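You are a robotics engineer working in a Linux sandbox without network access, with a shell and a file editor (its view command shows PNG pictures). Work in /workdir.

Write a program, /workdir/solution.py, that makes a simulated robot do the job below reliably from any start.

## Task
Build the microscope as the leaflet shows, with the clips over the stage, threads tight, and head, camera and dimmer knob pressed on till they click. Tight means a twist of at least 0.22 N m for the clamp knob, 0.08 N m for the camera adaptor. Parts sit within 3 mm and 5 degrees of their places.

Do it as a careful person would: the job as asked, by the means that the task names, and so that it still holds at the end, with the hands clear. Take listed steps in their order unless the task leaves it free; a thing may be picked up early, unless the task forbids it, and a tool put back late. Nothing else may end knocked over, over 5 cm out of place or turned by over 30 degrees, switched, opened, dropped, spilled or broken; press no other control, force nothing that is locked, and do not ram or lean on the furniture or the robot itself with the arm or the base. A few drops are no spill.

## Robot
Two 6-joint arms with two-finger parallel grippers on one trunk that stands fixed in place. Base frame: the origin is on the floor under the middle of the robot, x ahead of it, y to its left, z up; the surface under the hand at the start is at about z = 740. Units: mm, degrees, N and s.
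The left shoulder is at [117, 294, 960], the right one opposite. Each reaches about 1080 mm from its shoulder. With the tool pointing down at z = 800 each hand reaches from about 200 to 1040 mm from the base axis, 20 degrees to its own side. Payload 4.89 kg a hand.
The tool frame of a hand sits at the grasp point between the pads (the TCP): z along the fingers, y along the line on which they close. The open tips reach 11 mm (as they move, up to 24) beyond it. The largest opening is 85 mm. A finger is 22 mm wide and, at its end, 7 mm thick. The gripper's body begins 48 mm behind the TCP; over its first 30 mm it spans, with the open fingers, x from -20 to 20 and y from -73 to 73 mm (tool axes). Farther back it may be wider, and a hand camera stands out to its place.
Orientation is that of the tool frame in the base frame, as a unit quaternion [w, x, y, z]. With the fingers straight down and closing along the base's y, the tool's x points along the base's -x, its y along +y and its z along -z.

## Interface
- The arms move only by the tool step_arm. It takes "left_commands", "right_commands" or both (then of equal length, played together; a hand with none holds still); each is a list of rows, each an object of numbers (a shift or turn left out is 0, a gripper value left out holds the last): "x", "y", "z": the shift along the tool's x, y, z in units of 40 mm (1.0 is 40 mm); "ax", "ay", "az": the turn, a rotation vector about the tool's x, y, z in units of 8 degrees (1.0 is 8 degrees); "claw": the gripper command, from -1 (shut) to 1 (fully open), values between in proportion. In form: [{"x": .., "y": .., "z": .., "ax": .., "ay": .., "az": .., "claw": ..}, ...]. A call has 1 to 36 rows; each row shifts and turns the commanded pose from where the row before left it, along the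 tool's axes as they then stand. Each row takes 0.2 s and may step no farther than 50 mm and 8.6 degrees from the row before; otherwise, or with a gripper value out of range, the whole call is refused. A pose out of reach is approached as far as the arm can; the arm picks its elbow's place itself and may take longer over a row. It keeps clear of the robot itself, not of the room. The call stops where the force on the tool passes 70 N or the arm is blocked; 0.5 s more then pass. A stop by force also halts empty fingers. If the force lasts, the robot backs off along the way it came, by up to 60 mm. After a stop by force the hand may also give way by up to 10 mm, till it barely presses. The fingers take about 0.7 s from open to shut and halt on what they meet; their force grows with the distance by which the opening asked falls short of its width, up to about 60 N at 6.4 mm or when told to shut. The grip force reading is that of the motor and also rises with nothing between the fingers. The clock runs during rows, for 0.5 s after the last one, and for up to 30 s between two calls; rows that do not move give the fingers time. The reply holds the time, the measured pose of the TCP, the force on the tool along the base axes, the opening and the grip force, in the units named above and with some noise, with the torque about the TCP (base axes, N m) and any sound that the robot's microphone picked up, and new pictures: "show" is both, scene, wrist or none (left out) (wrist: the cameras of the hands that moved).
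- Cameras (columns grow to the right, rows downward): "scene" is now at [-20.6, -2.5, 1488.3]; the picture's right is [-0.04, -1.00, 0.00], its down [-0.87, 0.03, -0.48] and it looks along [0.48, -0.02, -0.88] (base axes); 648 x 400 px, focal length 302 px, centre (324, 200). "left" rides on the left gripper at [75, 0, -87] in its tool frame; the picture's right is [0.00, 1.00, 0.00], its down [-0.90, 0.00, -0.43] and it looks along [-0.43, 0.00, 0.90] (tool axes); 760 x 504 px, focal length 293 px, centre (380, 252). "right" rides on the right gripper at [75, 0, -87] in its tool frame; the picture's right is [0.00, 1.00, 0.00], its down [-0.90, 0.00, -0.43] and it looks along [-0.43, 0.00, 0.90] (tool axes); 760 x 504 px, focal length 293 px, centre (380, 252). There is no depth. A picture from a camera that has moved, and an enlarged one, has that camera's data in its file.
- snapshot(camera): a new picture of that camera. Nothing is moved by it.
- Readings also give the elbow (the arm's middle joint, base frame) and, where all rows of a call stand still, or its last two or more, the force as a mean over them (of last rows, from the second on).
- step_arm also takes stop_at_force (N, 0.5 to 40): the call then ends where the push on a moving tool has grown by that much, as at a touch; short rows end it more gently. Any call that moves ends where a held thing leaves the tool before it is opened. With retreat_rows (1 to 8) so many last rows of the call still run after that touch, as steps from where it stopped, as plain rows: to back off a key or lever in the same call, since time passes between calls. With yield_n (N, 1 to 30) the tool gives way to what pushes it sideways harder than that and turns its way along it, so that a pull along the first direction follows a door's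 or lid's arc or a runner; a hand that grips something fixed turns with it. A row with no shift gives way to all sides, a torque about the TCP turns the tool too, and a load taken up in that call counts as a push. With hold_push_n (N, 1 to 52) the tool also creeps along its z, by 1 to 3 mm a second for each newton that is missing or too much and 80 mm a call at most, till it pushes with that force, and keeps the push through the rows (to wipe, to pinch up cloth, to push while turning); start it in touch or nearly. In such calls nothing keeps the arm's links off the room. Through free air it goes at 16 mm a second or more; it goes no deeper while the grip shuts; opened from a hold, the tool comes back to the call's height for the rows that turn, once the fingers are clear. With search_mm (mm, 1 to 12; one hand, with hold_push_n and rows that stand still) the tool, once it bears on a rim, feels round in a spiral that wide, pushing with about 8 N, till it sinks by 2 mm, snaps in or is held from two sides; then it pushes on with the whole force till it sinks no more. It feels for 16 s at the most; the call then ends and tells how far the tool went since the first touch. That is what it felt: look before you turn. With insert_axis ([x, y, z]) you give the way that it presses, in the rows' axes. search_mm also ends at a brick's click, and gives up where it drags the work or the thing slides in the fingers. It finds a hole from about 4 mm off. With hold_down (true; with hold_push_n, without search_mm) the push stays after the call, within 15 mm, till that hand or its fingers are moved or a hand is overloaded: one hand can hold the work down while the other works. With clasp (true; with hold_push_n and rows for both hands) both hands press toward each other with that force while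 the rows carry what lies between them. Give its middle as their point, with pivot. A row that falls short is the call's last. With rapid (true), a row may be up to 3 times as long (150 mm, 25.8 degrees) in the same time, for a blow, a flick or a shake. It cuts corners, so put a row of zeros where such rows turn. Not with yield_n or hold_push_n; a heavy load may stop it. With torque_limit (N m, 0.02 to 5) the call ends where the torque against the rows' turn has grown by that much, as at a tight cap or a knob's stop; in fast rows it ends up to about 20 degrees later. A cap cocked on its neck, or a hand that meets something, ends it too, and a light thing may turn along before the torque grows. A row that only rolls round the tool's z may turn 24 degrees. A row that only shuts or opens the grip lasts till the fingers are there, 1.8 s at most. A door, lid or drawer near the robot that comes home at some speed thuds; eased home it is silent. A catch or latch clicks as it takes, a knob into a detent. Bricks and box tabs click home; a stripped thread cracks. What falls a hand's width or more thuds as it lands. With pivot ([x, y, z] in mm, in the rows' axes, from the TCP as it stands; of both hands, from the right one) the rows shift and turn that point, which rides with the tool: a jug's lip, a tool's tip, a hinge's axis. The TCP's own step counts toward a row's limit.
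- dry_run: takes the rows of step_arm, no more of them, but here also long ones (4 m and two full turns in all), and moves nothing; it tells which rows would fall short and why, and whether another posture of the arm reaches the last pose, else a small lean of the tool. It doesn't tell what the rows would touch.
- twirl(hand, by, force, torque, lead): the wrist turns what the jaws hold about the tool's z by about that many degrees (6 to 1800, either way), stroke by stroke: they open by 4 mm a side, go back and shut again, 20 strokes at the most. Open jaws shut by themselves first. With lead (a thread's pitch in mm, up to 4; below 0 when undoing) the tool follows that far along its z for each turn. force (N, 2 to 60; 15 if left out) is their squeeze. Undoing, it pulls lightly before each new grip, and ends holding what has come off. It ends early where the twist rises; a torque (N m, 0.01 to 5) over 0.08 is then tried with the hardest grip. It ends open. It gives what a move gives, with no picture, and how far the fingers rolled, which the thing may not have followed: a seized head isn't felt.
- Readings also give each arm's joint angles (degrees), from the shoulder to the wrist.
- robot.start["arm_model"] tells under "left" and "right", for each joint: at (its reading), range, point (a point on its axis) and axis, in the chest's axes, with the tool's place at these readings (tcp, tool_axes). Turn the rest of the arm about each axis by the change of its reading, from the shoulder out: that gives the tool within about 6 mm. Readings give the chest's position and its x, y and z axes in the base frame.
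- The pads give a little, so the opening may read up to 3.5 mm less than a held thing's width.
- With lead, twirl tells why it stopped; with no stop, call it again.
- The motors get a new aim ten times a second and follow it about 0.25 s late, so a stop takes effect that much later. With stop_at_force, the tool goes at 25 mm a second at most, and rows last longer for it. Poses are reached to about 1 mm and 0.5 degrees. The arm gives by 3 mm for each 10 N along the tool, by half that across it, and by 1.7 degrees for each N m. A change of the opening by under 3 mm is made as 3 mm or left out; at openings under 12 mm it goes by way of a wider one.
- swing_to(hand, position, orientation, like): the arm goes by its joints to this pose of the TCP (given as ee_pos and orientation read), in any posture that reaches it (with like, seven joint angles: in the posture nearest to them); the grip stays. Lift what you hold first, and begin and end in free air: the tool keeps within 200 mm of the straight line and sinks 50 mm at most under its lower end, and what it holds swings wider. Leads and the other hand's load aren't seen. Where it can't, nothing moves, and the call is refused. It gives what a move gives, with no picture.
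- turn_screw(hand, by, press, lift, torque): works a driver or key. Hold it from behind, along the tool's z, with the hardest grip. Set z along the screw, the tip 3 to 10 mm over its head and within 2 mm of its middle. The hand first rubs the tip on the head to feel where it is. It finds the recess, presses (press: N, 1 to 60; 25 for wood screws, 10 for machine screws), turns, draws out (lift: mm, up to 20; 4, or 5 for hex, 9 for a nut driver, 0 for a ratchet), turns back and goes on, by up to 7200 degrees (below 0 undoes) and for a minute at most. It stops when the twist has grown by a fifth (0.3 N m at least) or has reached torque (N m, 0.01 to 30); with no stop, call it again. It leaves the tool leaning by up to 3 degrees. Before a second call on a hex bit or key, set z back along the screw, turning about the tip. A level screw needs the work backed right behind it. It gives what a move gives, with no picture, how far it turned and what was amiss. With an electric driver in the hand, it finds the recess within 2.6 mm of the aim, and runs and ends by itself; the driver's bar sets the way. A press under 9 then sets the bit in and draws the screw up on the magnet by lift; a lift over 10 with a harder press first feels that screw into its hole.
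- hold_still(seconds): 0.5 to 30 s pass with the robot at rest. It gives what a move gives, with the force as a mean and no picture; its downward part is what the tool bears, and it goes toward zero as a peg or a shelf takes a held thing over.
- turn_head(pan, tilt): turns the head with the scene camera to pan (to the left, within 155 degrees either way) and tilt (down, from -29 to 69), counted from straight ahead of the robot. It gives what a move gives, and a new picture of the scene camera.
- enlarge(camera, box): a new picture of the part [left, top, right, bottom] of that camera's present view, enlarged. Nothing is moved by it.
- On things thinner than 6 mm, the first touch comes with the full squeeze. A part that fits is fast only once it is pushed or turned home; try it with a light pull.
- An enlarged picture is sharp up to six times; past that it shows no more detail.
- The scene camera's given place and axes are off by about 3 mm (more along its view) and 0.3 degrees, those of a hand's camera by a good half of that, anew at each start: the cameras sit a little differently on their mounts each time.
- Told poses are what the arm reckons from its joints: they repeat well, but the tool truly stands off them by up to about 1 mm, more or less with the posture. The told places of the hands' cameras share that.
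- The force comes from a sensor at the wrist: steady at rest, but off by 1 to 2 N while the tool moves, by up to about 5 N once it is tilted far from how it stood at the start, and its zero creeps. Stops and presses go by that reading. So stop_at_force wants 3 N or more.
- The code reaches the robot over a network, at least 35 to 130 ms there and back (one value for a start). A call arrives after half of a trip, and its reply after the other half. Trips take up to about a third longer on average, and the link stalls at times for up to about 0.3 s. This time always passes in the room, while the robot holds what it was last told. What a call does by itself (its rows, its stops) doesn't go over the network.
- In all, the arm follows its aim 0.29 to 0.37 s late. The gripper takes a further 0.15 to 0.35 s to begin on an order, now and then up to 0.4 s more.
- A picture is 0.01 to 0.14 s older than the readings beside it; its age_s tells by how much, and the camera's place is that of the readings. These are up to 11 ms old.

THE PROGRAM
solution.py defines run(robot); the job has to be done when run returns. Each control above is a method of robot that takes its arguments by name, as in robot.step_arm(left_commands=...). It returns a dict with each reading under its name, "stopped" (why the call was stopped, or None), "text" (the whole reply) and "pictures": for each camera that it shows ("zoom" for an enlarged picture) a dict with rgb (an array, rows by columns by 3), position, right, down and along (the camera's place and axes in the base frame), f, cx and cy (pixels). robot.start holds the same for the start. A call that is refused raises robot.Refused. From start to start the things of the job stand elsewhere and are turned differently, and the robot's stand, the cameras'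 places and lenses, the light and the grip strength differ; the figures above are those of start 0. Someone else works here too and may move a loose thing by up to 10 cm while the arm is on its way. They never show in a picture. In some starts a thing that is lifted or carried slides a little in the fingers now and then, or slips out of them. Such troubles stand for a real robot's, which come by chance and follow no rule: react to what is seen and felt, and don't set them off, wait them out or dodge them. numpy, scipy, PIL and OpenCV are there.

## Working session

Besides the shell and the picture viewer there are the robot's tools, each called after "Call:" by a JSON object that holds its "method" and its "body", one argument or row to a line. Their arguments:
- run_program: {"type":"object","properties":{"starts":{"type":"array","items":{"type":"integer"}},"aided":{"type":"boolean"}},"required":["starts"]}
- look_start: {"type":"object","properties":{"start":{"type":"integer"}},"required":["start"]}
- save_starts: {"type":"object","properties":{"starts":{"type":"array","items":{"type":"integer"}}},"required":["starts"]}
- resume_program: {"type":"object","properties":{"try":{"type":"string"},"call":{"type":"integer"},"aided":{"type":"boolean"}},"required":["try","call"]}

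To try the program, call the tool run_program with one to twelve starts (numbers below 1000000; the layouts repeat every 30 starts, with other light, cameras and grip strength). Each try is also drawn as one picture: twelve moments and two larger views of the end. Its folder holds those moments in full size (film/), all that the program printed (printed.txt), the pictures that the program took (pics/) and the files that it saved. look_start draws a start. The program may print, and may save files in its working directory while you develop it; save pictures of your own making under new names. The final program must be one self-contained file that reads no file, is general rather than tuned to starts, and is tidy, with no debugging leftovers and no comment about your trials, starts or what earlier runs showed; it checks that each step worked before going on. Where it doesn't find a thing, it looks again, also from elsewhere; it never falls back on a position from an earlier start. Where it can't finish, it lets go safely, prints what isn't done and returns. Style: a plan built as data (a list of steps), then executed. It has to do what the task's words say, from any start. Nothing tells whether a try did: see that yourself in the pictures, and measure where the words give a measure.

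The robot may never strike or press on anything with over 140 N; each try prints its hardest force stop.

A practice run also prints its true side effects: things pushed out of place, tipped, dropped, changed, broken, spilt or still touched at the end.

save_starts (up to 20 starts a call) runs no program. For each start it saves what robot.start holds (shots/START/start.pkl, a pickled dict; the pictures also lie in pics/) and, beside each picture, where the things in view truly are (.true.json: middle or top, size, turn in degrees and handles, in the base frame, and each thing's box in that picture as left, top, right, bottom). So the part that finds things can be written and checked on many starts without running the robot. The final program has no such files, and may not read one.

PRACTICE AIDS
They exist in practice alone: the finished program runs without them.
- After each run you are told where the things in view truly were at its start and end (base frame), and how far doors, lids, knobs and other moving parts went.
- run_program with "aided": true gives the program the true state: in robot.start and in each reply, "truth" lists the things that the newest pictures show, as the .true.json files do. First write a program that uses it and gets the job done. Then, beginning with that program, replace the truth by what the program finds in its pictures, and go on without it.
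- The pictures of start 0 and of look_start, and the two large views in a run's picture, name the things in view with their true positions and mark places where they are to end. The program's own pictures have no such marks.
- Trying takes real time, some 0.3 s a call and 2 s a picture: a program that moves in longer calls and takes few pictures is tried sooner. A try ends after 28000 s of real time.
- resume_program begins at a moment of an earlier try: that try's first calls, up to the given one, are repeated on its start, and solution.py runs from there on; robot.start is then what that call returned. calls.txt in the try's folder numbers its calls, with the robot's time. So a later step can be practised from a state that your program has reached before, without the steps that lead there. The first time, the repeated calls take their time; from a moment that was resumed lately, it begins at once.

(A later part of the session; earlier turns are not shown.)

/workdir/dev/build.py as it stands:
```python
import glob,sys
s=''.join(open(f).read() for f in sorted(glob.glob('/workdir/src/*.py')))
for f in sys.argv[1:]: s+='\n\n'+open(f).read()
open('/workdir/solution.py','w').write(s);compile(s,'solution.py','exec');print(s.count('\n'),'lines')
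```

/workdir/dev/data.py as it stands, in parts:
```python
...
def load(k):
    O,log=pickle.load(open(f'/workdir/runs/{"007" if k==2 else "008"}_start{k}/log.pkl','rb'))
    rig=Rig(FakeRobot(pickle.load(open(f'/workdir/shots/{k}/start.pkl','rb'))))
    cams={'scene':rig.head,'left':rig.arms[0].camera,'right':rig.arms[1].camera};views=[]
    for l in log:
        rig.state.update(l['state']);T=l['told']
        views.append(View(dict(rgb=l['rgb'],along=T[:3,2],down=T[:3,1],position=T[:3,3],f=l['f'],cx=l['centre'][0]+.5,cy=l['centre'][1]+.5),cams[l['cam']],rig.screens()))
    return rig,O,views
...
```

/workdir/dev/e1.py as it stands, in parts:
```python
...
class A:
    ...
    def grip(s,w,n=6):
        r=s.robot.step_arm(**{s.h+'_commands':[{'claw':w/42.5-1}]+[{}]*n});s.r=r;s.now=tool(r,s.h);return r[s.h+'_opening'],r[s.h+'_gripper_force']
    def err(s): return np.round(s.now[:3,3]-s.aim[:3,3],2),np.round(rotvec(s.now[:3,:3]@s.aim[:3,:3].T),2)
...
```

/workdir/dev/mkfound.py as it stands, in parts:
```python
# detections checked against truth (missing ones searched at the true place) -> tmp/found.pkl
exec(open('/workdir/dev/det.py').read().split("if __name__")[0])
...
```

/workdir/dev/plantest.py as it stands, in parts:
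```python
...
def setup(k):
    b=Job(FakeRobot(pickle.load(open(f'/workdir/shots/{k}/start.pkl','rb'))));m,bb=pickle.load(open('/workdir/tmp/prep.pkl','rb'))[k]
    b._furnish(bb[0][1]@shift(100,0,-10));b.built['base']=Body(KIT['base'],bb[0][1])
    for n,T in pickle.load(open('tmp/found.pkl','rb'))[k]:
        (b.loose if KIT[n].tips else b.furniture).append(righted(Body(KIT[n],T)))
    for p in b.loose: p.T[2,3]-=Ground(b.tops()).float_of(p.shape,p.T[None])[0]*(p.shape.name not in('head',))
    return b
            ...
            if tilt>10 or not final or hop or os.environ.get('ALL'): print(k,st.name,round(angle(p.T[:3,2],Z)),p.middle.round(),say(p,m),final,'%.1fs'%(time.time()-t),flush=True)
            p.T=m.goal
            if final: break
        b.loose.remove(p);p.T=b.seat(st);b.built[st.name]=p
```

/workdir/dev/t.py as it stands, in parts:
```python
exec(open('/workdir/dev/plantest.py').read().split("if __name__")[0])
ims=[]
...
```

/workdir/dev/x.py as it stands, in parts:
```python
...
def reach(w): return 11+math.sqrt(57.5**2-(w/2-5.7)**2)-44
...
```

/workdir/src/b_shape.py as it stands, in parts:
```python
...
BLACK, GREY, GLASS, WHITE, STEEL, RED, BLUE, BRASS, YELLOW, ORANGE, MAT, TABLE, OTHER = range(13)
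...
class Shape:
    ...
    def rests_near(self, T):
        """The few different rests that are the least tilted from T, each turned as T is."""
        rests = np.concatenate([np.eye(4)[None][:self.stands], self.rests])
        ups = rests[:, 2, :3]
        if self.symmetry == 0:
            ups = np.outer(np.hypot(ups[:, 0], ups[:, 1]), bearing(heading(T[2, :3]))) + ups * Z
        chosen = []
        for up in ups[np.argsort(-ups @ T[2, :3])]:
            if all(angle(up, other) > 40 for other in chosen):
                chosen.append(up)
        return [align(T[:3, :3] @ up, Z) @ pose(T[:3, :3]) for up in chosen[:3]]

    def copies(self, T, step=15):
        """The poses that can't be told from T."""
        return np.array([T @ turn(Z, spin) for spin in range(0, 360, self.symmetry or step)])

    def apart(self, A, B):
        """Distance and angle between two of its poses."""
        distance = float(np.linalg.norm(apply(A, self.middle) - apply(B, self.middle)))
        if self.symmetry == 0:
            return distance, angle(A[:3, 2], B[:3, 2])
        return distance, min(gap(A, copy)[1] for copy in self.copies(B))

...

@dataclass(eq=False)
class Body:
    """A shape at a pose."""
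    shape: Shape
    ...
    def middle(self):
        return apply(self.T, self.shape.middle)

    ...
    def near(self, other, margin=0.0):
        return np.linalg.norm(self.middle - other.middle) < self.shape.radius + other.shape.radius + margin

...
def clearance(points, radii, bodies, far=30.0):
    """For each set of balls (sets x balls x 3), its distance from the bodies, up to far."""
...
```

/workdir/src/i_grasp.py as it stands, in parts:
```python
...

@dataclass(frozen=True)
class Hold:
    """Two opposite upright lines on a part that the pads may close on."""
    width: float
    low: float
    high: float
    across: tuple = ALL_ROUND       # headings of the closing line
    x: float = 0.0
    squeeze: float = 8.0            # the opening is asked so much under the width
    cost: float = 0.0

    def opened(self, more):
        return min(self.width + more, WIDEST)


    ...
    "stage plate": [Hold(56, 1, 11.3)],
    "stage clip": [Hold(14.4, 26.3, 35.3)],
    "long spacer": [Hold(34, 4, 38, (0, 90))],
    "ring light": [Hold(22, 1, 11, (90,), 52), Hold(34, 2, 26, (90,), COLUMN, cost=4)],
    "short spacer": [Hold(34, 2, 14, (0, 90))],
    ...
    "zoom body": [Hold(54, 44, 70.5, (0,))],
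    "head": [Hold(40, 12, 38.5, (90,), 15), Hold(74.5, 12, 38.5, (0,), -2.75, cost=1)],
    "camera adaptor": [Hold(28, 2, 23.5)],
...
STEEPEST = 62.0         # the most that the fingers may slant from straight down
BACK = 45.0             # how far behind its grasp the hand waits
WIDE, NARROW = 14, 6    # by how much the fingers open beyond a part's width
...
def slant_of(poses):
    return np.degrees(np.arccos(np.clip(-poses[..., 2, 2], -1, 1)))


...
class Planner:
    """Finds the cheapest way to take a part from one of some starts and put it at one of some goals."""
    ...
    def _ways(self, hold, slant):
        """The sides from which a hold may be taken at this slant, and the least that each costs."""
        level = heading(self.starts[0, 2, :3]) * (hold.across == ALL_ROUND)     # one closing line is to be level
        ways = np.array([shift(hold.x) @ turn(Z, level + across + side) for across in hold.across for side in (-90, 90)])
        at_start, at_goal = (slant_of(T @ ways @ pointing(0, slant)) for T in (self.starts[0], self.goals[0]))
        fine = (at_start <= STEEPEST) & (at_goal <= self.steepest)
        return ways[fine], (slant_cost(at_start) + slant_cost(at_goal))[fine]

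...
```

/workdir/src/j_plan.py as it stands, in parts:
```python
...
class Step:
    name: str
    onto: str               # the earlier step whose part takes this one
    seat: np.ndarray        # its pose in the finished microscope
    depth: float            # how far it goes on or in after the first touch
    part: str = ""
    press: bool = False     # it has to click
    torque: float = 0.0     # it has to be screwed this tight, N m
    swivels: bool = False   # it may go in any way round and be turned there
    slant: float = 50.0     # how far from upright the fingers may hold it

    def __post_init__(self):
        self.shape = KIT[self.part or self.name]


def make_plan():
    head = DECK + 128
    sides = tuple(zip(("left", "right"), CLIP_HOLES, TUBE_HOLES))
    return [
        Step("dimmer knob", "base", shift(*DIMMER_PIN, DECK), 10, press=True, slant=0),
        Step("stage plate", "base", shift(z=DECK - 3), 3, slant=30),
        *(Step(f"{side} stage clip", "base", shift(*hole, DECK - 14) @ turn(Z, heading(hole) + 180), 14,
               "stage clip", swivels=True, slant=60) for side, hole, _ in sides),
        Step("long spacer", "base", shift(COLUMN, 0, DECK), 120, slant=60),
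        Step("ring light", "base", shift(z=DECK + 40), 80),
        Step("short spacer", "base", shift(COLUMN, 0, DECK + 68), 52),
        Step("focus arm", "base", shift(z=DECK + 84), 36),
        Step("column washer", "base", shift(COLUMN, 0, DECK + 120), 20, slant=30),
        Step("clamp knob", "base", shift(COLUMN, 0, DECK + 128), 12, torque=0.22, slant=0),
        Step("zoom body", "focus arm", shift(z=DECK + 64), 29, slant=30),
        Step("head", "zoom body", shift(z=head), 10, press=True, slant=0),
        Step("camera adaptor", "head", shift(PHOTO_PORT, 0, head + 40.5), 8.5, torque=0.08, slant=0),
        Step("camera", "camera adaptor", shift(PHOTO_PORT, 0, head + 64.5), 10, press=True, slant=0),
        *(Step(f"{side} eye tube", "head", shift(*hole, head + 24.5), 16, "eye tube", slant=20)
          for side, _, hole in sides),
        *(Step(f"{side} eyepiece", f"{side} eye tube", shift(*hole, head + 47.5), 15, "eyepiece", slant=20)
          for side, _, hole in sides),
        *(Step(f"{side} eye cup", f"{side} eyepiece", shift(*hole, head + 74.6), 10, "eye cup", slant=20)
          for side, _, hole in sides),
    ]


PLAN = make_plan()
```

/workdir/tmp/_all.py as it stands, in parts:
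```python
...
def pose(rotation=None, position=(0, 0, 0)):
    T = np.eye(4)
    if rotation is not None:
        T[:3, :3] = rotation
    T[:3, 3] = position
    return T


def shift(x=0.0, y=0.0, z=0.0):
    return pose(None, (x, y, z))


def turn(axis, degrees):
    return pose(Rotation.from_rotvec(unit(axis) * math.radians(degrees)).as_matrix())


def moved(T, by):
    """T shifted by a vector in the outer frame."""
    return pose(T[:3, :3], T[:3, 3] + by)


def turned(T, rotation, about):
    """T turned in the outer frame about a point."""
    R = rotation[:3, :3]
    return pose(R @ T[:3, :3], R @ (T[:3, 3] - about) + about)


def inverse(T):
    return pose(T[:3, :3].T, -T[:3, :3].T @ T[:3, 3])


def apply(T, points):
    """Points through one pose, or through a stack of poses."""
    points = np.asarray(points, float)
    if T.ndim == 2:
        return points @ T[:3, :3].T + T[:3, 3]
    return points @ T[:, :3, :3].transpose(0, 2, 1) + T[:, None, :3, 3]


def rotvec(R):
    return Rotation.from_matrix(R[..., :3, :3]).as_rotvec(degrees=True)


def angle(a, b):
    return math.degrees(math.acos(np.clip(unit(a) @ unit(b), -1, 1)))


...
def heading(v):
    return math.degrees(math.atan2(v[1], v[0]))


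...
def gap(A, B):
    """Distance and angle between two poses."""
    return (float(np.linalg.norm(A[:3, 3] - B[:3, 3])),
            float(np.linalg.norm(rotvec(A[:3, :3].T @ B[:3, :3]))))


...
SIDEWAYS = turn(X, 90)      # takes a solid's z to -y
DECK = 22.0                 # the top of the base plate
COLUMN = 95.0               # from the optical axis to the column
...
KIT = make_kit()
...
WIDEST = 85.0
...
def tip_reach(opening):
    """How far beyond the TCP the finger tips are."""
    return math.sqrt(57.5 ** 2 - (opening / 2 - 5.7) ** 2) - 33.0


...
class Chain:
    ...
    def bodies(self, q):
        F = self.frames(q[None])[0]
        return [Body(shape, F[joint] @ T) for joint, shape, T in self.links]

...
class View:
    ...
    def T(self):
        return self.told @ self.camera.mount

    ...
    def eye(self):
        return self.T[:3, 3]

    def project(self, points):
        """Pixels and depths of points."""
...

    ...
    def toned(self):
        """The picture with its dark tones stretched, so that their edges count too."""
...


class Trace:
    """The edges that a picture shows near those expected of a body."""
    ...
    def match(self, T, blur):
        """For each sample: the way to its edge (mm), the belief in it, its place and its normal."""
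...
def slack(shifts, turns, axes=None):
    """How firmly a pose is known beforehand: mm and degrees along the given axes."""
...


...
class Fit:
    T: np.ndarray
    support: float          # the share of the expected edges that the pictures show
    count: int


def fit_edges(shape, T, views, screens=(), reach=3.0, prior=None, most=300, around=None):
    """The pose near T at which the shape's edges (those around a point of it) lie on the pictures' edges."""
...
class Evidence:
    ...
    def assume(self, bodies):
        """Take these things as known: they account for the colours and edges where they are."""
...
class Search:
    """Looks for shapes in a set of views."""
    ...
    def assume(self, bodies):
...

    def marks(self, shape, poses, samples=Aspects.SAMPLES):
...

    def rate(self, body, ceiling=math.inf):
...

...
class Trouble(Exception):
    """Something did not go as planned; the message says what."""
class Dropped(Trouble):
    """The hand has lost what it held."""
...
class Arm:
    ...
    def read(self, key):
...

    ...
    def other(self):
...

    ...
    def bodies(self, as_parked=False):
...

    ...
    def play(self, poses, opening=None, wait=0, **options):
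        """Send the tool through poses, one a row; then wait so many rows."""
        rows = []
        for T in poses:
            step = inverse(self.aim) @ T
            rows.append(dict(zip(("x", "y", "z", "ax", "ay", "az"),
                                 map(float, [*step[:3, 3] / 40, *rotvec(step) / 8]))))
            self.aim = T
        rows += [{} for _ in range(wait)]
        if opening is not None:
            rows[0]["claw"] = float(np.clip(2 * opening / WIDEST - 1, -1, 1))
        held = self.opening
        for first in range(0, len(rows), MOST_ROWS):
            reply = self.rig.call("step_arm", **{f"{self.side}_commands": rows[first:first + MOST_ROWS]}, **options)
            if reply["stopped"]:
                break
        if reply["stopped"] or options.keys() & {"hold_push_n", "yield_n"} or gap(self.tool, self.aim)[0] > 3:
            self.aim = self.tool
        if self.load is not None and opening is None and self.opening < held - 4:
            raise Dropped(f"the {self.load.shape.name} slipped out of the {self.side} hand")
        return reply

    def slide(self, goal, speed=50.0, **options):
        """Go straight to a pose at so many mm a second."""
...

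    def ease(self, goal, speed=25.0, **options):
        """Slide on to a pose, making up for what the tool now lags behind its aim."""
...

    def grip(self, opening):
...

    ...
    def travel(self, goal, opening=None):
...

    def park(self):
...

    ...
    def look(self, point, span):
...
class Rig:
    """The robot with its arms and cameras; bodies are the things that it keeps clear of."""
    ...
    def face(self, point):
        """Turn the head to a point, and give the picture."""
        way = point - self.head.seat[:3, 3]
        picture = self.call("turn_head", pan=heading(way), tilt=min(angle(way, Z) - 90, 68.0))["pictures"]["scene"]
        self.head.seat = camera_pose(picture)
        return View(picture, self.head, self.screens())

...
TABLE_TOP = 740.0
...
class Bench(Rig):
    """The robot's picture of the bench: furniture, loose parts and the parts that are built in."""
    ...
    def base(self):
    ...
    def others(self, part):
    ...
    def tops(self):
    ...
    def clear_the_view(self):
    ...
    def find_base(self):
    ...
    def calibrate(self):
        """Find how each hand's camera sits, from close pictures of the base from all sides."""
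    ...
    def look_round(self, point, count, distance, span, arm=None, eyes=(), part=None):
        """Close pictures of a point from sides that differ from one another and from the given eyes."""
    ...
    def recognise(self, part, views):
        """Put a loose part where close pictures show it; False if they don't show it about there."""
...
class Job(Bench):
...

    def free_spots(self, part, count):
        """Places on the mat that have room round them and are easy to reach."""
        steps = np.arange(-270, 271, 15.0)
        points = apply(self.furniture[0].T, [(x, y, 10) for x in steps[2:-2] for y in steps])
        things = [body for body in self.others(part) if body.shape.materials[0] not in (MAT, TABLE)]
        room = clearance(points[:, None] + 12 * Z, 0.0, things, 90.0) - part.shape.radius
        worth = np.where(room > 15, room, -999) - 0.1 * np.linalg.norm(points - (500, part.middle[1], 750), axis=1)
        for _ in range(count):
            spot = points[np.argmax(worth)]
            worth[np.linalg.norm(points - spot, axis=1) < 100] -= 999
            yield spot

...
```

View /workdir/tmp/a.png

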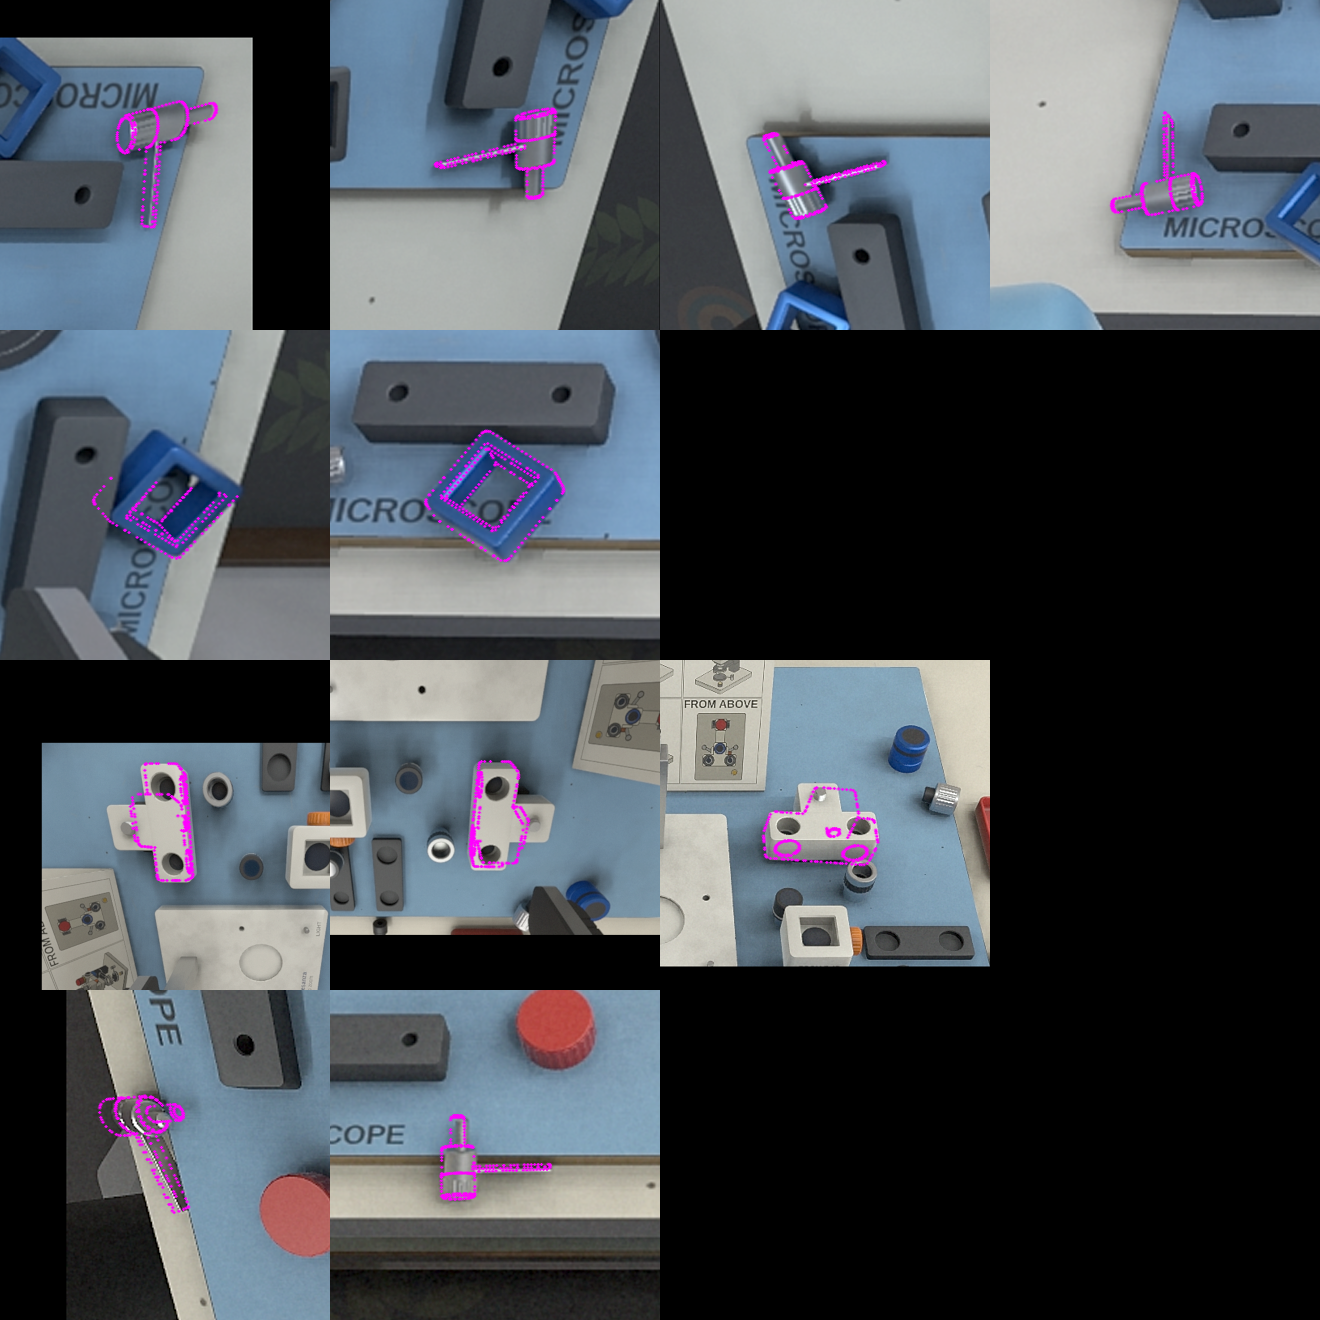

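```bash
cd /workdir && python - <<'E'
s=open('src/i_grasp.py').read()
s=s.replace('''@dataclass(frozen=True)
class Hold:
    """Two opposite upright lines on a part that the pads may close on."""''','''@dataclass(eq=False)
class Hold:
    """Two opposite lines on a part that the pads may close on; they run along the z of the frame at."""''')
s=s.replace("    x: float = 0.0\n","    at: np.ndarray = field(default_factory=shift)\n")
s=s.replace("return min(self.width + more, WIDEST)","return float(np.clip(self.width + more, 12, WIDEST))")
s=s.replace('''[Hold(14.4, 26.3, 35.3)],''','''[Hold(14.4, 26.3, 35.3), Hold(14, 14.5, 22.5, cost=1),
                   Hold(1.2, -4.3, 4.3, (90,), shift(28, 0, 23.7) @ SIDEWAYS, cost=2)],''')
s=s.replace("(90,), 52)","(90,), shift(52))").replace("(90,), COLUMN,","(90,), shift(COLUMN),").replace("(90,), 15)","(90,), shift(15))").replace("(0,), -2.75,","(0,), shift(-2.75),")
s=s.replace("[shift(hold.x) @ turn","[hold.at @ turn")
open('src/i_grasp.py','w').write(s)
s=open('src/b_shape.py').read()
s=s.replace('''        for up in ups[np.argsort(-ups @ T[2, :3])]:
            if all(angle(up, other) > 40 for other in chosen):''','''        for up in ups[np.argsort(-ups @ T[2, :3])]:
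            if ((ups @ up > 0.995).sum() >= 5 or up[2] == 1) and all(angle(up, other) > 40 for other in chosen):''')
open('src/b_shape.py','w').write(s)
E
cat > src/k_job.py <<'E'


# ---------------------------------------------------------------------------
# Deciding on the next move
# ---------------------------------------------------------------------------

SEATS = {"base": np.eye(4), **{step.name: step.seat for step in PLAN}}
AWKWARD = 20.0      # the cost of a Move beyond which a detour is looked for
HOVER = 22.0        # how far above its first touch a part is looked at


def upright(T):
    return pose(turn(Z, heading(T[:3, 0]))[:3, :3], T[:3, 3])


class Scheme(Bench):
    def seat(self, step):
        """Where the step's part belongs, going by the part that takes it."""
        return upright(self.built[step.onto].T @ inverse(SEATS[step.onto]) @ step.seat)

    def free_spots(self, part):
        """Three places on the mat that have room round them and are easy to reach."""
        steps = np.arange(-255, 256, 15.0)
        points = apply(self.furniture[0].T, [(x, y, 10) for x in steps[2:-2] for y in steps])
        things = [body for body in self.others(part) if body.shape.materials[0] not in (MAT, TABLE)]
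        room = clearance(points[:, None] + 12 * Z, 0.0, things, 90.0) - part.shape.radius
        handy = (560, np.clip(part.middle[1], -150, 150), TABLE_TOP)
        worth = np.where(room > 15, room, -999) - 0.15 * np.linalg.norm(points - handy, axis=1)
        spots = []
        for _ in range(3):
            spots.append(points[np.argmax(worth)])
            worth[np.linalg.norm(points - spots[-1], axis=1) < 100] -= 999
        return spots

    def stations(self, part, tilt, spots, height=0.0):
        """Poses with a given tilt in which the part may be put down, to be taken anew."""
        tilt = moved(tilt, -apply(tilt, part.shape.middle))
        tilt = moved(tilt, (height - apply(tilt, part.shape.corners)[:, 2].min()) * Z)
        return np.array([shift(*spot) @ turn(Z, yaw) @ tilt for spot in spots for yaw in range(0, 360, 30)])

    def _advance(self, step, part, starts, spots):
        """The best Move from one of the starts to the seat, or else to an upright stand on the mat."""
        seat, rise = self.seat(step), step.depth + HOVER
        choices = [(0.0, step.shape.copies(seat), rise, step.slant)]
        if step.swivels and abs(starts[0][2, 2]) < 0.99:
            choices.append((3.0, [seat @ turn(Z, yaw) for yaw in range(0, 360, 15)], rise, step.slant))
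        if step.shape.stands and starts[0][2, 2] < 0.99:
            choices.append((4.0, self.stations(part, np.eye(4), spots), HOVER, STEEPEST))
        best = None
        for extra, *goals in choices:
            if best is None or best.cost > 8 + extra:
                move = Planner(self, part, starts, *goals).best()
                if move is not None and move.cost + extra < (math.inf if best is None else best.cost):
                    best, move.cost = move, move.cost + extra
        return best

    def _relay(self, step, part, spots, rest, limit):
        """A Move that lays the part down so that it goes on from there for less than limit, or None."""
        stations = self.stations(part, rest, spots)
        left = np.arange(len(stations))
        tilted = angle(rest[2, :3], part.T[2, :3])
        ways_down = [(rest, 0.0), (rest, 3.0)] + [(part.T, 1.0), (part.T, 6.0)] * (3 < tilted < 45)
        for _ in range(4):
            onward = self._advance(step, part, stations[left], spots)
            if onward is None or onward.cost > limit:
                return None
            k = np.argmin([sum(gap(T, onward.start)) for T in stations])
            for tilt, height in ways_down:
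                move = Planner(self, part, [part.T], self.stations(part, tilt, spots, height)[k:k + 1], HOVER).best()
                if move is not None:
                    return move
            left = [i for i in left if gap(stations[i], onward.start)[1] > 40]
        return None

    def plan_move(self, step, part):
        """The next Move that brings a part toward its seat; it may first have to be laid down more handily."""
        spots = self.free_spots(part)
        direct = self._advance(step, part, [part.T], spots)
        if direct is not None and direct.cost < AWKWARD:
            return direct
        for rest in part.shape.rests_near(part.T):
            move = self._relay(step, part, spots, rest, math.inf if direct is None else direct.cost - 4) or direct
            if move is not None:
                return move
        raise Trouble(f"there is no room to take the {part.shape.name}")
E
cat > src/l_job.py <<'E'


# ---------------------------------------------------------------------------
# Doing the steps
# ---------------------------------------------------------------------------

def span_for(shape):
    return float(np.clip(2.2 * shape.radius + 50, 100, 200))


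class Job(Scheme):
    def __init__(self, robot):
        super().__init__(robot)
        self.todo = list(PLAN)

    def note(self, *words, **things):
        pass

    def screens_for(self, part, *more):
        return [body for body in [*self.others(part), *more] if body.shape.spacing <= 3 and body.near(part, 60)]

    def restock(self, views=()):
        self.take_stock([step.shape.name for step in self.todo], views)

    def inspect(self, step):
        """A loose part for the step, and close pictures that show it."""
        for _ in range(3):
            parts, views = [part for part in self.loose if part.shape is step.shape], []
            if parts:
                part = min(parts, key=lambda part: np.linalg.norm(part.middle - self.seat(step)[:3, 3]))
                for _ in range(2):
                    views += self.look_round(part.middle, 2, 150 + part.shape.radius, span_for(part.shape) + 50,
                                             eyes=[view.eye for view in views], part=part)
                    seen = self.recognise(part, views)
                    self.note("inspect", seen, views=views, bodies=[part])
                    if seen:
                        return part, views
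            self.restock(views)
        raise Trouble(f"no {step.shape.name} is to be seen")

    def take(self, part, move):
        arm, shape = move.arm, part.shape
        arm.other.park()
        arm.travel(part.T @ move.grasp @ shift(z=-BACK), move.opening)
        view = arm.look(part.middle, span_for(shape))
        fit = fit_edges(shape, part.T, [view], self.screens_for(part), 2.5, slack(0.6, 0.7))
        search = Search([view], self.tops())
        search.assume(self.others(part))
        merit = search.rate(Body(shape, fit.T)).merit
        self.note("hover", fit.support, merit, fit.T[:3, 3] - part.T[:3, 3], gap(fit.T, part.T), views=[view], bodies=[Body(shape, fit.T)])
        if merit < Search.POOR and fit.support < 0.2:
            raise Trouble(f"the {shape.name} is no longer where it was")
        part.T = fit.T
        grasp = part.T @ move.grasp
        arm.ease(grasp @ shift(z=-25), 60)
        arm.ease(grasp, stop_at_force=8)
        if gap(arm.tool, grasp)[0] > 2.5:
            raise Trouble(f"the fingers met something on their way to the {shape.name}")
        width = arm.grip(move.hold.width - move.hold.squeeze)
        self.note("grip", width, move.hold.width, arm.read("gripper_force"), arm.read("force"))
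        if not -4.0 < width - move.hold.width < 2.0:
            arm.grip(move.opening)
            raise Trouble(f"the fingers did not close on the {shape.name} as expected")
        self.loose.remove(part)
        arm.load = Body(shape, inverse(arm.tool) @ part.T)
        arm.load.T[1, 3] -= apply(arm.load.T @ move.hold.at, (0, 0, (move.hold.low + move.hold.high) / 2))[1]
        arm.slide(moved(arm.aim, 30 * Z), 40)

    def see_load(self, arm, view):
        """Find how the part lies between the fingers; it may have slid."""
        shape, tool = arm.load.shape, arm.tool
        held = tool @ arm.load.T
        pinch = apply(tool, (0, 0, tip_reach(arm.opening) - 5))
        slides = np.array([moved(turned(held, turn(tool[:3, 1], tip), pinch), tool[:3, :3] @ (x, 0, z))
                           for tip in range(-24, 25, 6) for x in range(-8, 9, 2) for z in range(-8, 15, 2)])
        search = Search([view], self.tops())
        search.assume(self.bodies)
        scores = search.marks(shape, slides)[0]
        prior = slack((1.5, 0.3, 1.5), (0.5, 3.0, 1.0), tool)
        fits = [fit_edges(shape, T, [view], (), 2.5, prior) for T in (held, *slides[np.argsort(-scores)[:3]])]
        fit = max(fits, key=lambda fit: fit.support + 0.06 * (fit is fits[0]))
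        merit = search.rate(Body(shape, fit.T)).merit
        self.note("load", [round(f.support, 2) for f in fits], merit, tool[:3, :3].T @ (apply(fit.T, shape.middle) - apply(held, shape.middle)),
                  tool[:3, :3].T @ rotvec(fit.T @ inverse(held)))
        if merit < Search.POOR and fit.support < 0.15:
            raise Dropped(f"the {shape.name} is no longer in the {arm.side} hand")
        arm.load.T = inverse(tool) @ fit.T

    def see_parent(self, step, view, *screens):
        """Put the part that takes the step's part where this picture shows it."""
        parent, mouth = self.built[step.onto], moved(self.seat(step), step.depth * Z * step.over)[:3, 3]
        mouth = apply(inverse(parent.T), apply(self.seat(step), step.mouth))
        fit = fit_edges(parent.shape, parent.T, [view], self.screens_for(parent, *screens), 2.5,
                        slack((1.0, 1.0, 0.4), (0.2, 0.2, 0.3)), around=mouth)
        self.note("parent", fit.support, fit.count, apply(fit.T, mouth) - apply(parent.T, mouth), rotvec(fit.T @ inverse(parent.T)))
        return apply(fit.T, mouth) - apply(parent.T, mouth)

    def height(self, arm, goal):
        """How far the held part is above a goal."""
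        return float((arm.tool @ arm.load.T)[2, 3] - goal[2, 3])

    def let_go(self, arm, hold):
        """Open the fingers a little and draw them back; gives the part."""
        part = Body(arm.load.shape, arm.tool @ arm.load.T)
        arm.load = None
        arm.grip(hold.opened(NARROW))
        return part

    def withdraw(self, arm):
        arm.slide(arm.aim @ shift(z=-BACK), 60)

    def put_down(self, move):
        arm = move.arm
        arm.travel(shift(z=HOVER) @ move.goal @ inverse(arm.load.T))
        view = arm.look(apply(arm.tool @ arm.load.T, arm.load.shape.middle), span_for(arm.load.shape))
        self.see_load(arm, view)
        self.note("over", views=[view], bodies=[Body(arm.load.shape, arm.tool @ arm.load.T)])
        arm.ease(shift(z=5) @ move.goal @ inverse(arm.load.T), 50)
        arm.ease(shift(z=-0.5) @ move.goal @ inverse(arm.load.T), 10, stop_at_force=4)
        self.loose.append(self.let_go(arm, move.hold))
        self.withdraw(arm)

    def push(self, arm, force, rows, **options):
        return arm.play([], wait=rows, hold_push_n=force, insert_axis=[float(v) for v in -arm.tool[2, :3]], **options)

    def insert(self, step, move):
        """Bring the held part down into its seat."""
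        arm, goal = move.arm, move.goal
        arm.travel(shift(z=step.depth + HOVER) @ goal @ inverse(arm.load.T))
        mouth = apply(self.seat(step), step.mouth)
        view = arm.look(mouth + (HOVER + 5) * Z, span_for(step.shape) + 10)
        self.see_load(arm, view)
        held = Body(step.shape, arm.tool @ arm.load.T)
        off = self.see_parent(step, view, held)
        goal = moved(goal, off)
        self.note("over", views=[view], bodies=[held, Body(self.built[step.onto].shape, moved(self.built[step.onto].T, off))])

        def tool_at(height):
            return shift(z=height) @ goal @ inverse(arm.load.T)

        arm.ease(tool_at(step.depth + 5), 40)
        engaged = max(step.depth - 15, 0) if step.depth > 25 else -1.0
        arm.ease(tool_at(engaged), 12, stop_at_force=6)
        self.note("touch", self.height(arm, goal), arm.read("force"))
        if self.height(arm, goal) > step.depth - 2.0:
            self.push(arm, 12, 3, search_mm=3)
            self.note("searched", self.height(arm, goal), arm.read("force"))
        if step.depth > 25:
            arm.slide(moved(arm.aim, -(self.height(arm, goal) + 1) * Z), 25, stop_at_force=12)
            self.note("down", self.height(arm, goal), arm.read("force"))
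        return goal

    def fasten(self, step, arm, goal):
        if step.torque:
            for _ in range(4):
                reply = self.call("twirl", hand=arm.side, by=1080, force=25, torque=1.5 * step.torque, lead=1.25)
                arm.aim = arm.tool
                self.note("twirl", self.height(arm, goal))
                if "twist" in reply["text"]:
                    break
        else:
            self.push(arm, 50 if step.press else 12, 10 if step.press else 4)
            self.note("pushed", self.height(arm, goal), arm.read("force"))

    def check(self, step, part, arm):
        """Whether a picture shows the part in its seat."""
        view = arm.look(part.middle, span_for(step.shape) + 10)
        seat = moved(self.seat(step), self.see_parent(step, view, part))
        start = min(step.shape.copies(seat), key=lambda T: gap(T, part.T)[1])
        fit = fit_edges(step.shape, start, [view], self.screens_for(part), 3.0, slack((0.5, 0.5, 3), (1, 1, 4)))
        self.note("check", fit.support, fit.T[:3, 3] - start[:3, 3], rotvec(fit.T @ inverse(start)), views=[view], bodies=[Body(step.shape, fit.T)])
        part.T = upright(moved(fit.T, self.seat(step)[:3, 3] - seat[:3, 3]))
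        part.T[2, 3] = self.seat(step)[2, 3]
        return True

    def do(self, step):
        for _ in range(4):
            part, views = self.inspect(step)
            move = self.plan_move(step, part)
            self.note("move", move=move)
            self.take(part, move)
            shifted, turn_left = step.shape.apart(move.goal, self.seat(step))
            if np.linalg.norm(move.goal[:3, 3] - self.seat(step)[:3, 3]) > 1:
                self.put_down(move)
                continue
            goal = self.insert(step, move)
            self.fasten(step, move.arm, goal)
            part = self.let_go(move.arm, move.hold)
            self.loose.append(part)
            self.withdraw(move.arm)
            if (turn_left < 1 or step.shape.symmetry == 0) and self.check(step, part, move.arm):
                self.loose.remove(part)
                self.built[step.name] = part
                return
        raise Trouble("it would not go in")

    def prepare(self):
        self.find_base()
        self.calibrate()
        self.restock()

    def work(self):
        while self.todo:
            self.do(self.todo[0])
            self.todo.pop(0)
        self.clear_the_view()


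def run(robot):
    job = Job(robot)
    job.prepare()
    job.work()
E
python - <<'E'
s=open('/workdir/src/l_job.py').read()
s=s.replace('''        parent, mouth = self.built[step.onto], moved(self.seat(step), step.depth * Z * step.over)[:3, 3]
''','''        parent = self.built[step.onto]
''').replace("apply(self.seat(step), step.mouth)","self.mouth(step)")
open('/workdir/src/l_job.py','w').write(s)
s=open('/workdir/src/k_job.py').read()
s=s.replace('''    def free_spots(''','''    def mouth(self, step):
        """Where the step's part first meets the part that takes it."""
        return apply(self.seat(step), (step.axis, 0, step.depth))

    def free_spots(''')
open('/workdir/src/k_job.py','w').write(s)
s=open('/workdir/src/j_plan.py').read()
s=s.replace('''    part: str = ""
''','''    part: str = ""
    axis: float = 0.0       # where along the part's x it is joined
''').replace("shift(z=DECK + 40), 80)","shift(z=DECK + 40), 80, axis=COLUMN)").replace("shift(z=DECK + 84), 36)","shift(z=DECK + 84), 36, axis=COLUMN)")
open('/workdir/src/j_plan.py','w').write(s)
s=open('/workdir/dev/plantest.py').read()
s=s.replace("p.T=m.goal\n","p.T=m.goal\n            if not final: T=p.shape.rests_near(p.T)[0];p.T=b.stations(p,T,[np.r_[p.middle[:2],b.base.T[2,3]]])[0]\n")
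open('/workdir/dev/plantest.py','w').write(s)
E
cat > dev/hooks.py <<'E'
import pickle,time,os,json,traceback,re
np.set_printoptions(precision=2,suppress=True,linewidth=200)
_K=int(os.getcwd().split('start')[-1]);_CFG=json.load(open('/workdir/tmp/cfg.json'));_LOG=open('log.txt','w');_N=[0,0];_T0=time.time();_VIEWS=[]
def _f(w): return f'{w:.2f}' if isinstance(w,(float,np.floating)) else '('+' '.join(map(_f,w))+')' if isinstance(w,tuple) else str(w)
def _log(*w): print(*map(_f,w),file=_LOG,flush=True)
_call=Rig.call
def call(self,control,**a):
    _N[0]+=1;r=_call(self,control,**a)
    if control not in('enlarge','turn_head'):
        opts={k:v for k,v in a.items() if not k.endswith('commands') and k!='insert_axis'}
        open('texts.txt','a').write(f'#{_N[0]} {control} {opts}\n{r["text"]}\n')
        extra=[l for l in r['text'].split('\n') if l.strip() and not re.match(r'(t|left_[\w ]*|right_[\w ]*|chest [\w ]*|head pan, tilt):',l)]
        extra=[l for l in extra if not re.match(r'(Executed|Played) \d+ (of \d+ )?rows?\.$',l)]
        if r['stopped'] or control!='step_arm' or 'hold_push_n' in a or 'sound' in r['text'].lower(): _log('   #',_N[0],opts,'|',r['stopped'],'|',' / '.join(extra)[:420])
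    return r
Rig.call=call
def _overlay(view,bodies):
    im=(255*(view.rgb/255.)**.75).astype('u1');tones=view.toned()
    for b,c in zip(bodies,[(255,0,255),(0,255,0),(255,255,0)]*20):
        t=Trace(b,view,tones,[s for s in bodies if s is not b],1,250)
        if t.count:
            for p in view.project(apply(b.T,t.local))[0]: cv2.circle(im,(int(p[0]*16),int(p[1]*16)),20,c,-1,cv2.LINE_AA,4)
    return im
def _state(self):
    return dict(furniture=[(b.shape.name,b.T) for b in self.furniture],loose=[(b.shape.name,b.T) for b in self.loose],built={k:(b.shape.name,b.T) for k,b in self.built.items()},
      mounts=[(c.mount,c.tint,c.seat) for c in(self.head,self.arms[0].camera,self.arms[1].camera)],aims=[a.aim for a in self.arms],todo=[s.name for s in self.todo],call=_N[0],
      loads=[a.load and (a.load.shape.name,a.load.T) for a in self.arms],state={k:x for k,x in self.state.items() if k not in('pictures','text','truth')})
def note(self,*words,views=(),bodies=(),move=None):
    if move is not None:
        m=move;words+=(m.arm.side,'w',m.hold.width,'open',m.opening,'cost',m.cost,'slants',slant_of(np.array([m.start@m.grasp,m.goal@m.grasp])).round(),'tip',apply(m.grasp,[0,0,tip_reach(m.hold.width)]).round(1),'cam',round(heading((m.goal@m.grasp)[:3,0])),'to',m.goal[:3,3].round(),round(angle(m.goal[:3,2],Z)))
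    if words[0]=='inspect': words+=(bodies[0].middle.round(1),round(angle(bodies[0].T[:3,2],Z),1))
    if len(views):
        _N[1]+=1;words+=(f'[{_N[1]}]',)
        for i,v in enumerate(views):
            im=_overlay(v,list(bodies));cv2.putText(im,f'{_N[1]} {words[0]} {self.todo[0].name if self.todo else ""}',(5,28),0,.9,(255,255,0),2);cv2.imwrite(f'n{_N[1]:03d}_{i}.jpg',im[:,:,::-1])
        pickle.dump(dict(words=words,job=_state(self),bodies=[(b.shape.name,b.T) for b in bodies],views=[dict(cam=v.camera.name,png=cv2.imencode('.png',v.rgb)[1],told=v.told,f=v.f,centre=v.centre,screens=[(s.shape.name,s.T) for s in v.screens if s.shape.name!='link']) for v in views]),open(f'n{_N[1]:03d}.pkl','wb'))
    _log(f' {self.state["t"]:.0f}s',*words)
Job.note=note
def _restore(job,S):
    B=lambda x:Body(KIT[x[0]],x[1].copy())
    job.furniture=[B(x) for x in S['furniture']];job.loose=[B(x) for x in S['loose']];job.built={k:B(x) for k,x in S['built'].items()}
    for c,(m,t,s) in zip((job.head,job.arms[0].camera,job.arms[1].camera),S['mounts']): c.mount,c.tint,c.seat=m,t,s
    job.todo=[s for s in PLAN if s.name in S['todo']]
_do=Job.do
class _Enough(BaseException): pass
def do(self,step):
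    i=PLAN.index(step);pickle.dump(_state(self),open(f's{i:02d}.pkl','wb'))
    if i>=_CFG.get('stop',99): raise _Enough
    _log(f'== {i} {step.name} call {_N[0]} t {self.state["t"]:.0f} real {time.time()-_T0:.0f}');return _do(self,step)
Job.do=do
_ts=Bench.take_stock
def take_stock(self,names,views=()):
    _ts(self,names,views);_log(' stock',len(self.loose),'of',len(names),f't {self.state["t"]:.0f}',[(p.shape.name,*map(int,p.middle),round(angle(p.T[:3,2],Z))) for p in self.loose if p.T[2,2]<.97],[b.shape.name for b in self.furniture[4:]])
Bench.take_stock=take_stock
_prepare=Job.prepare
def prepare(self):
    path=f'/workdir/tmp/ready{_K}.pkl'
    if _CFG.get('resume'):
        S=pickle.load(open(_CFG['resume'],'rb'));_restore(self,S);self.state.update(self.robot.real_start);_N[0]=S['call']
        for a,aim in zip(self.arms,S['aims']): a.aim=aim
    elif _CFG.get('cached') and os.path.exists(path):
        for arm in self.arms: arm.slide(moved(arm.aim,max(0.,1150-arm.aim[2,3])*Z),200)
        self.clear_the_view();_restore(self,pickle.load(open(path,'rb')));self.face(self.middle)
    else:
        _prepare(self);pickle.dump(_state(self),open(path,'wb'))
    if 'only' in _CFG: self.todo=[PLAN[i] for i in _CFG['only']]
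Job.prepare=prepare
_run=run
def run(robot):
    if _CFG.get('resume'):
        class R:
            start=pickle.load(open(f'/workdir/shots/{_K}/start.pkl','rb'));real_start=robot.start;Refused=robot.Refused
            def __getattr__(s,k): return getattr(robot,k)
        r=R()
    else: r=robot
    try: _run(r)
    except _Enough: pass
    except Exception: _log(traceback.format_exc());print(traceback.format_exc()[-300:])
    _log(f'end real {time.time()-_T0:.0f}')
E
echo '{"cached":1,"stop":4}' > tmp/cfg.json; python dev/build.py dev/hooks.py
export OMP_NUM_THREADS=1; (timeout 250 python dev/plantest.py 0 6 13 > tmp/o1 2>&1 &) ; timeout 250 python dev/plantest.py 19 14 7 > tmp/o2 2>&1; sleep 5; cat tmp/o1 tmp/o2 | grep -v "tilt 0 .*True"
```

```text
2443 lines
0 left stage clip 78 [434. 148. 759.] right cost 8.1 open 14 slants [12.  1.] tip z 36.3 cam 127 to tilt 89 at [ 680. -196.  759.] False 5.1s
0 right stage clip 91 [275. 337. 755.] right cost 13.3 open 14 slants [14. 19.] tip z 38.1 cam -76 to tilt 90 at [ 683. -189.  760.] False 4.0s
0 column washer 32 [215. 233. 755.] right cost 19.9 open 14 slants [16. 45.] tip z 8.1 cam -13 to tilt 0 at [ 704. -201.  753.] False 2.2s
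0 clamp knob 2 [350. 336. 764.] right cost 7.1 open 14 slants [15. 15.] tip z 7.5 cam 102 to tilt 0 at [480. 190. 752.] False 5.5s
0 camera adaptor 87 [ 613. -258.  767.] right cost 13.3 open 14 slants [42. 45.] tip z 11.0 cam -162 to tilt 0 at [ 704. -201.  753.] False 1.9s
6 right stage clip 87 [387. 237. 757.] right cost 11.3 open 14 slants [15. 11.] tip z 36.3 cam -87 to tilt 89 at [ 822. -281.  758.] False 5.7s
6 camera adaptor 89 [ 742. -373.  765.] right cost 13.7 open 14 slants [44. 45.] tip z 11.0 cam -98 to tilt 0 at [ 494. -209.  751.] False 1.2s
13 dimmer knob 37 [ 308. -244.  754.] left cost 12.9 open 14 slants [ 7. 30.] tip z 7.2 cam -171 to tilt 0 at [ 804. -202.  751.] False 2.3s
13 left stage clip 88 [466. 261. 757.] left cost 12.2 open 14 slants [3. 3.] tip z 23.7 cam -40 to tilt 89 at [369. 169. 757.] False 4.9s
19 right stage clip 91 [306. 329. 757.] right cost 14.4 open 14 slants [16. 15.] tip z 8.0 cam -76 to tilt 90 at [ 734. -184.  758.] False 3.8s
19 camera adaptor 88 [ 642. -193.  765.] right cost 13.4 open 14 slants [28. 60.] tip z 13.3 cam 153 to tilt 0 at [ 559. -153.  750.] False 1.2s
19 right eyepiece 89 [ 397. -371.  754.] right cost 12.8 open 14 slants [44. 45.] tip z 19.0 cam 48 to tilt 0 at [ 649. -213.  750.] False 0.4s
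14 left stage clip 90 [383. 272. 759.] right cost 11.5 open 14 slants [0. 2.] tip z 10.5 cam -138 to tilt 90 at [571. 259. 758.] False 4.8s
14 camera adaptor 90 [ 751. -358.  757.] right cost 13.4 open 14 slants [30. 60.] tip z 15.0 cam 89 to tilt 0 at [ 808. -201.  752.] False 0.6s
14 right eye tube 80 [ 407. -323.  757.] right cost 12.4 open 14 slants [37. 45.] tip z 23.0 cam 115 to tilt 0 at [ 418. -110.  750.] False 1.4s
7 left stage clip 90 [438. 203. 758.] right cost 10.7 open 14 slants [0. 2.] tip z 10.5 cam -83 to tilt 89 at [ 726. -235.  758.] False 5.4s
7 right stage clip 94 [421. 242. 759.] left cost 6.9 open 14 slants [4. 2.] tip z 36.3 cam -141 to tilt 90 at [388. 119. 755.] False 4.0s
7 camera adaptor 90 [ 646. -291.  766.] right cost 13.3 open 14 slants [45. 45.] tip z 11.0 cam -162 to tilt 0 at [ 624. -236.  750.] False 1.2s
7 left eyepiece 92 [ 389. -384.  758.] right cost 12.8 open 14 slants [47. 45.] tip z 20.5 cam -21 to tilt 0 at [ 669. -251.  750.] False 0.3s
```

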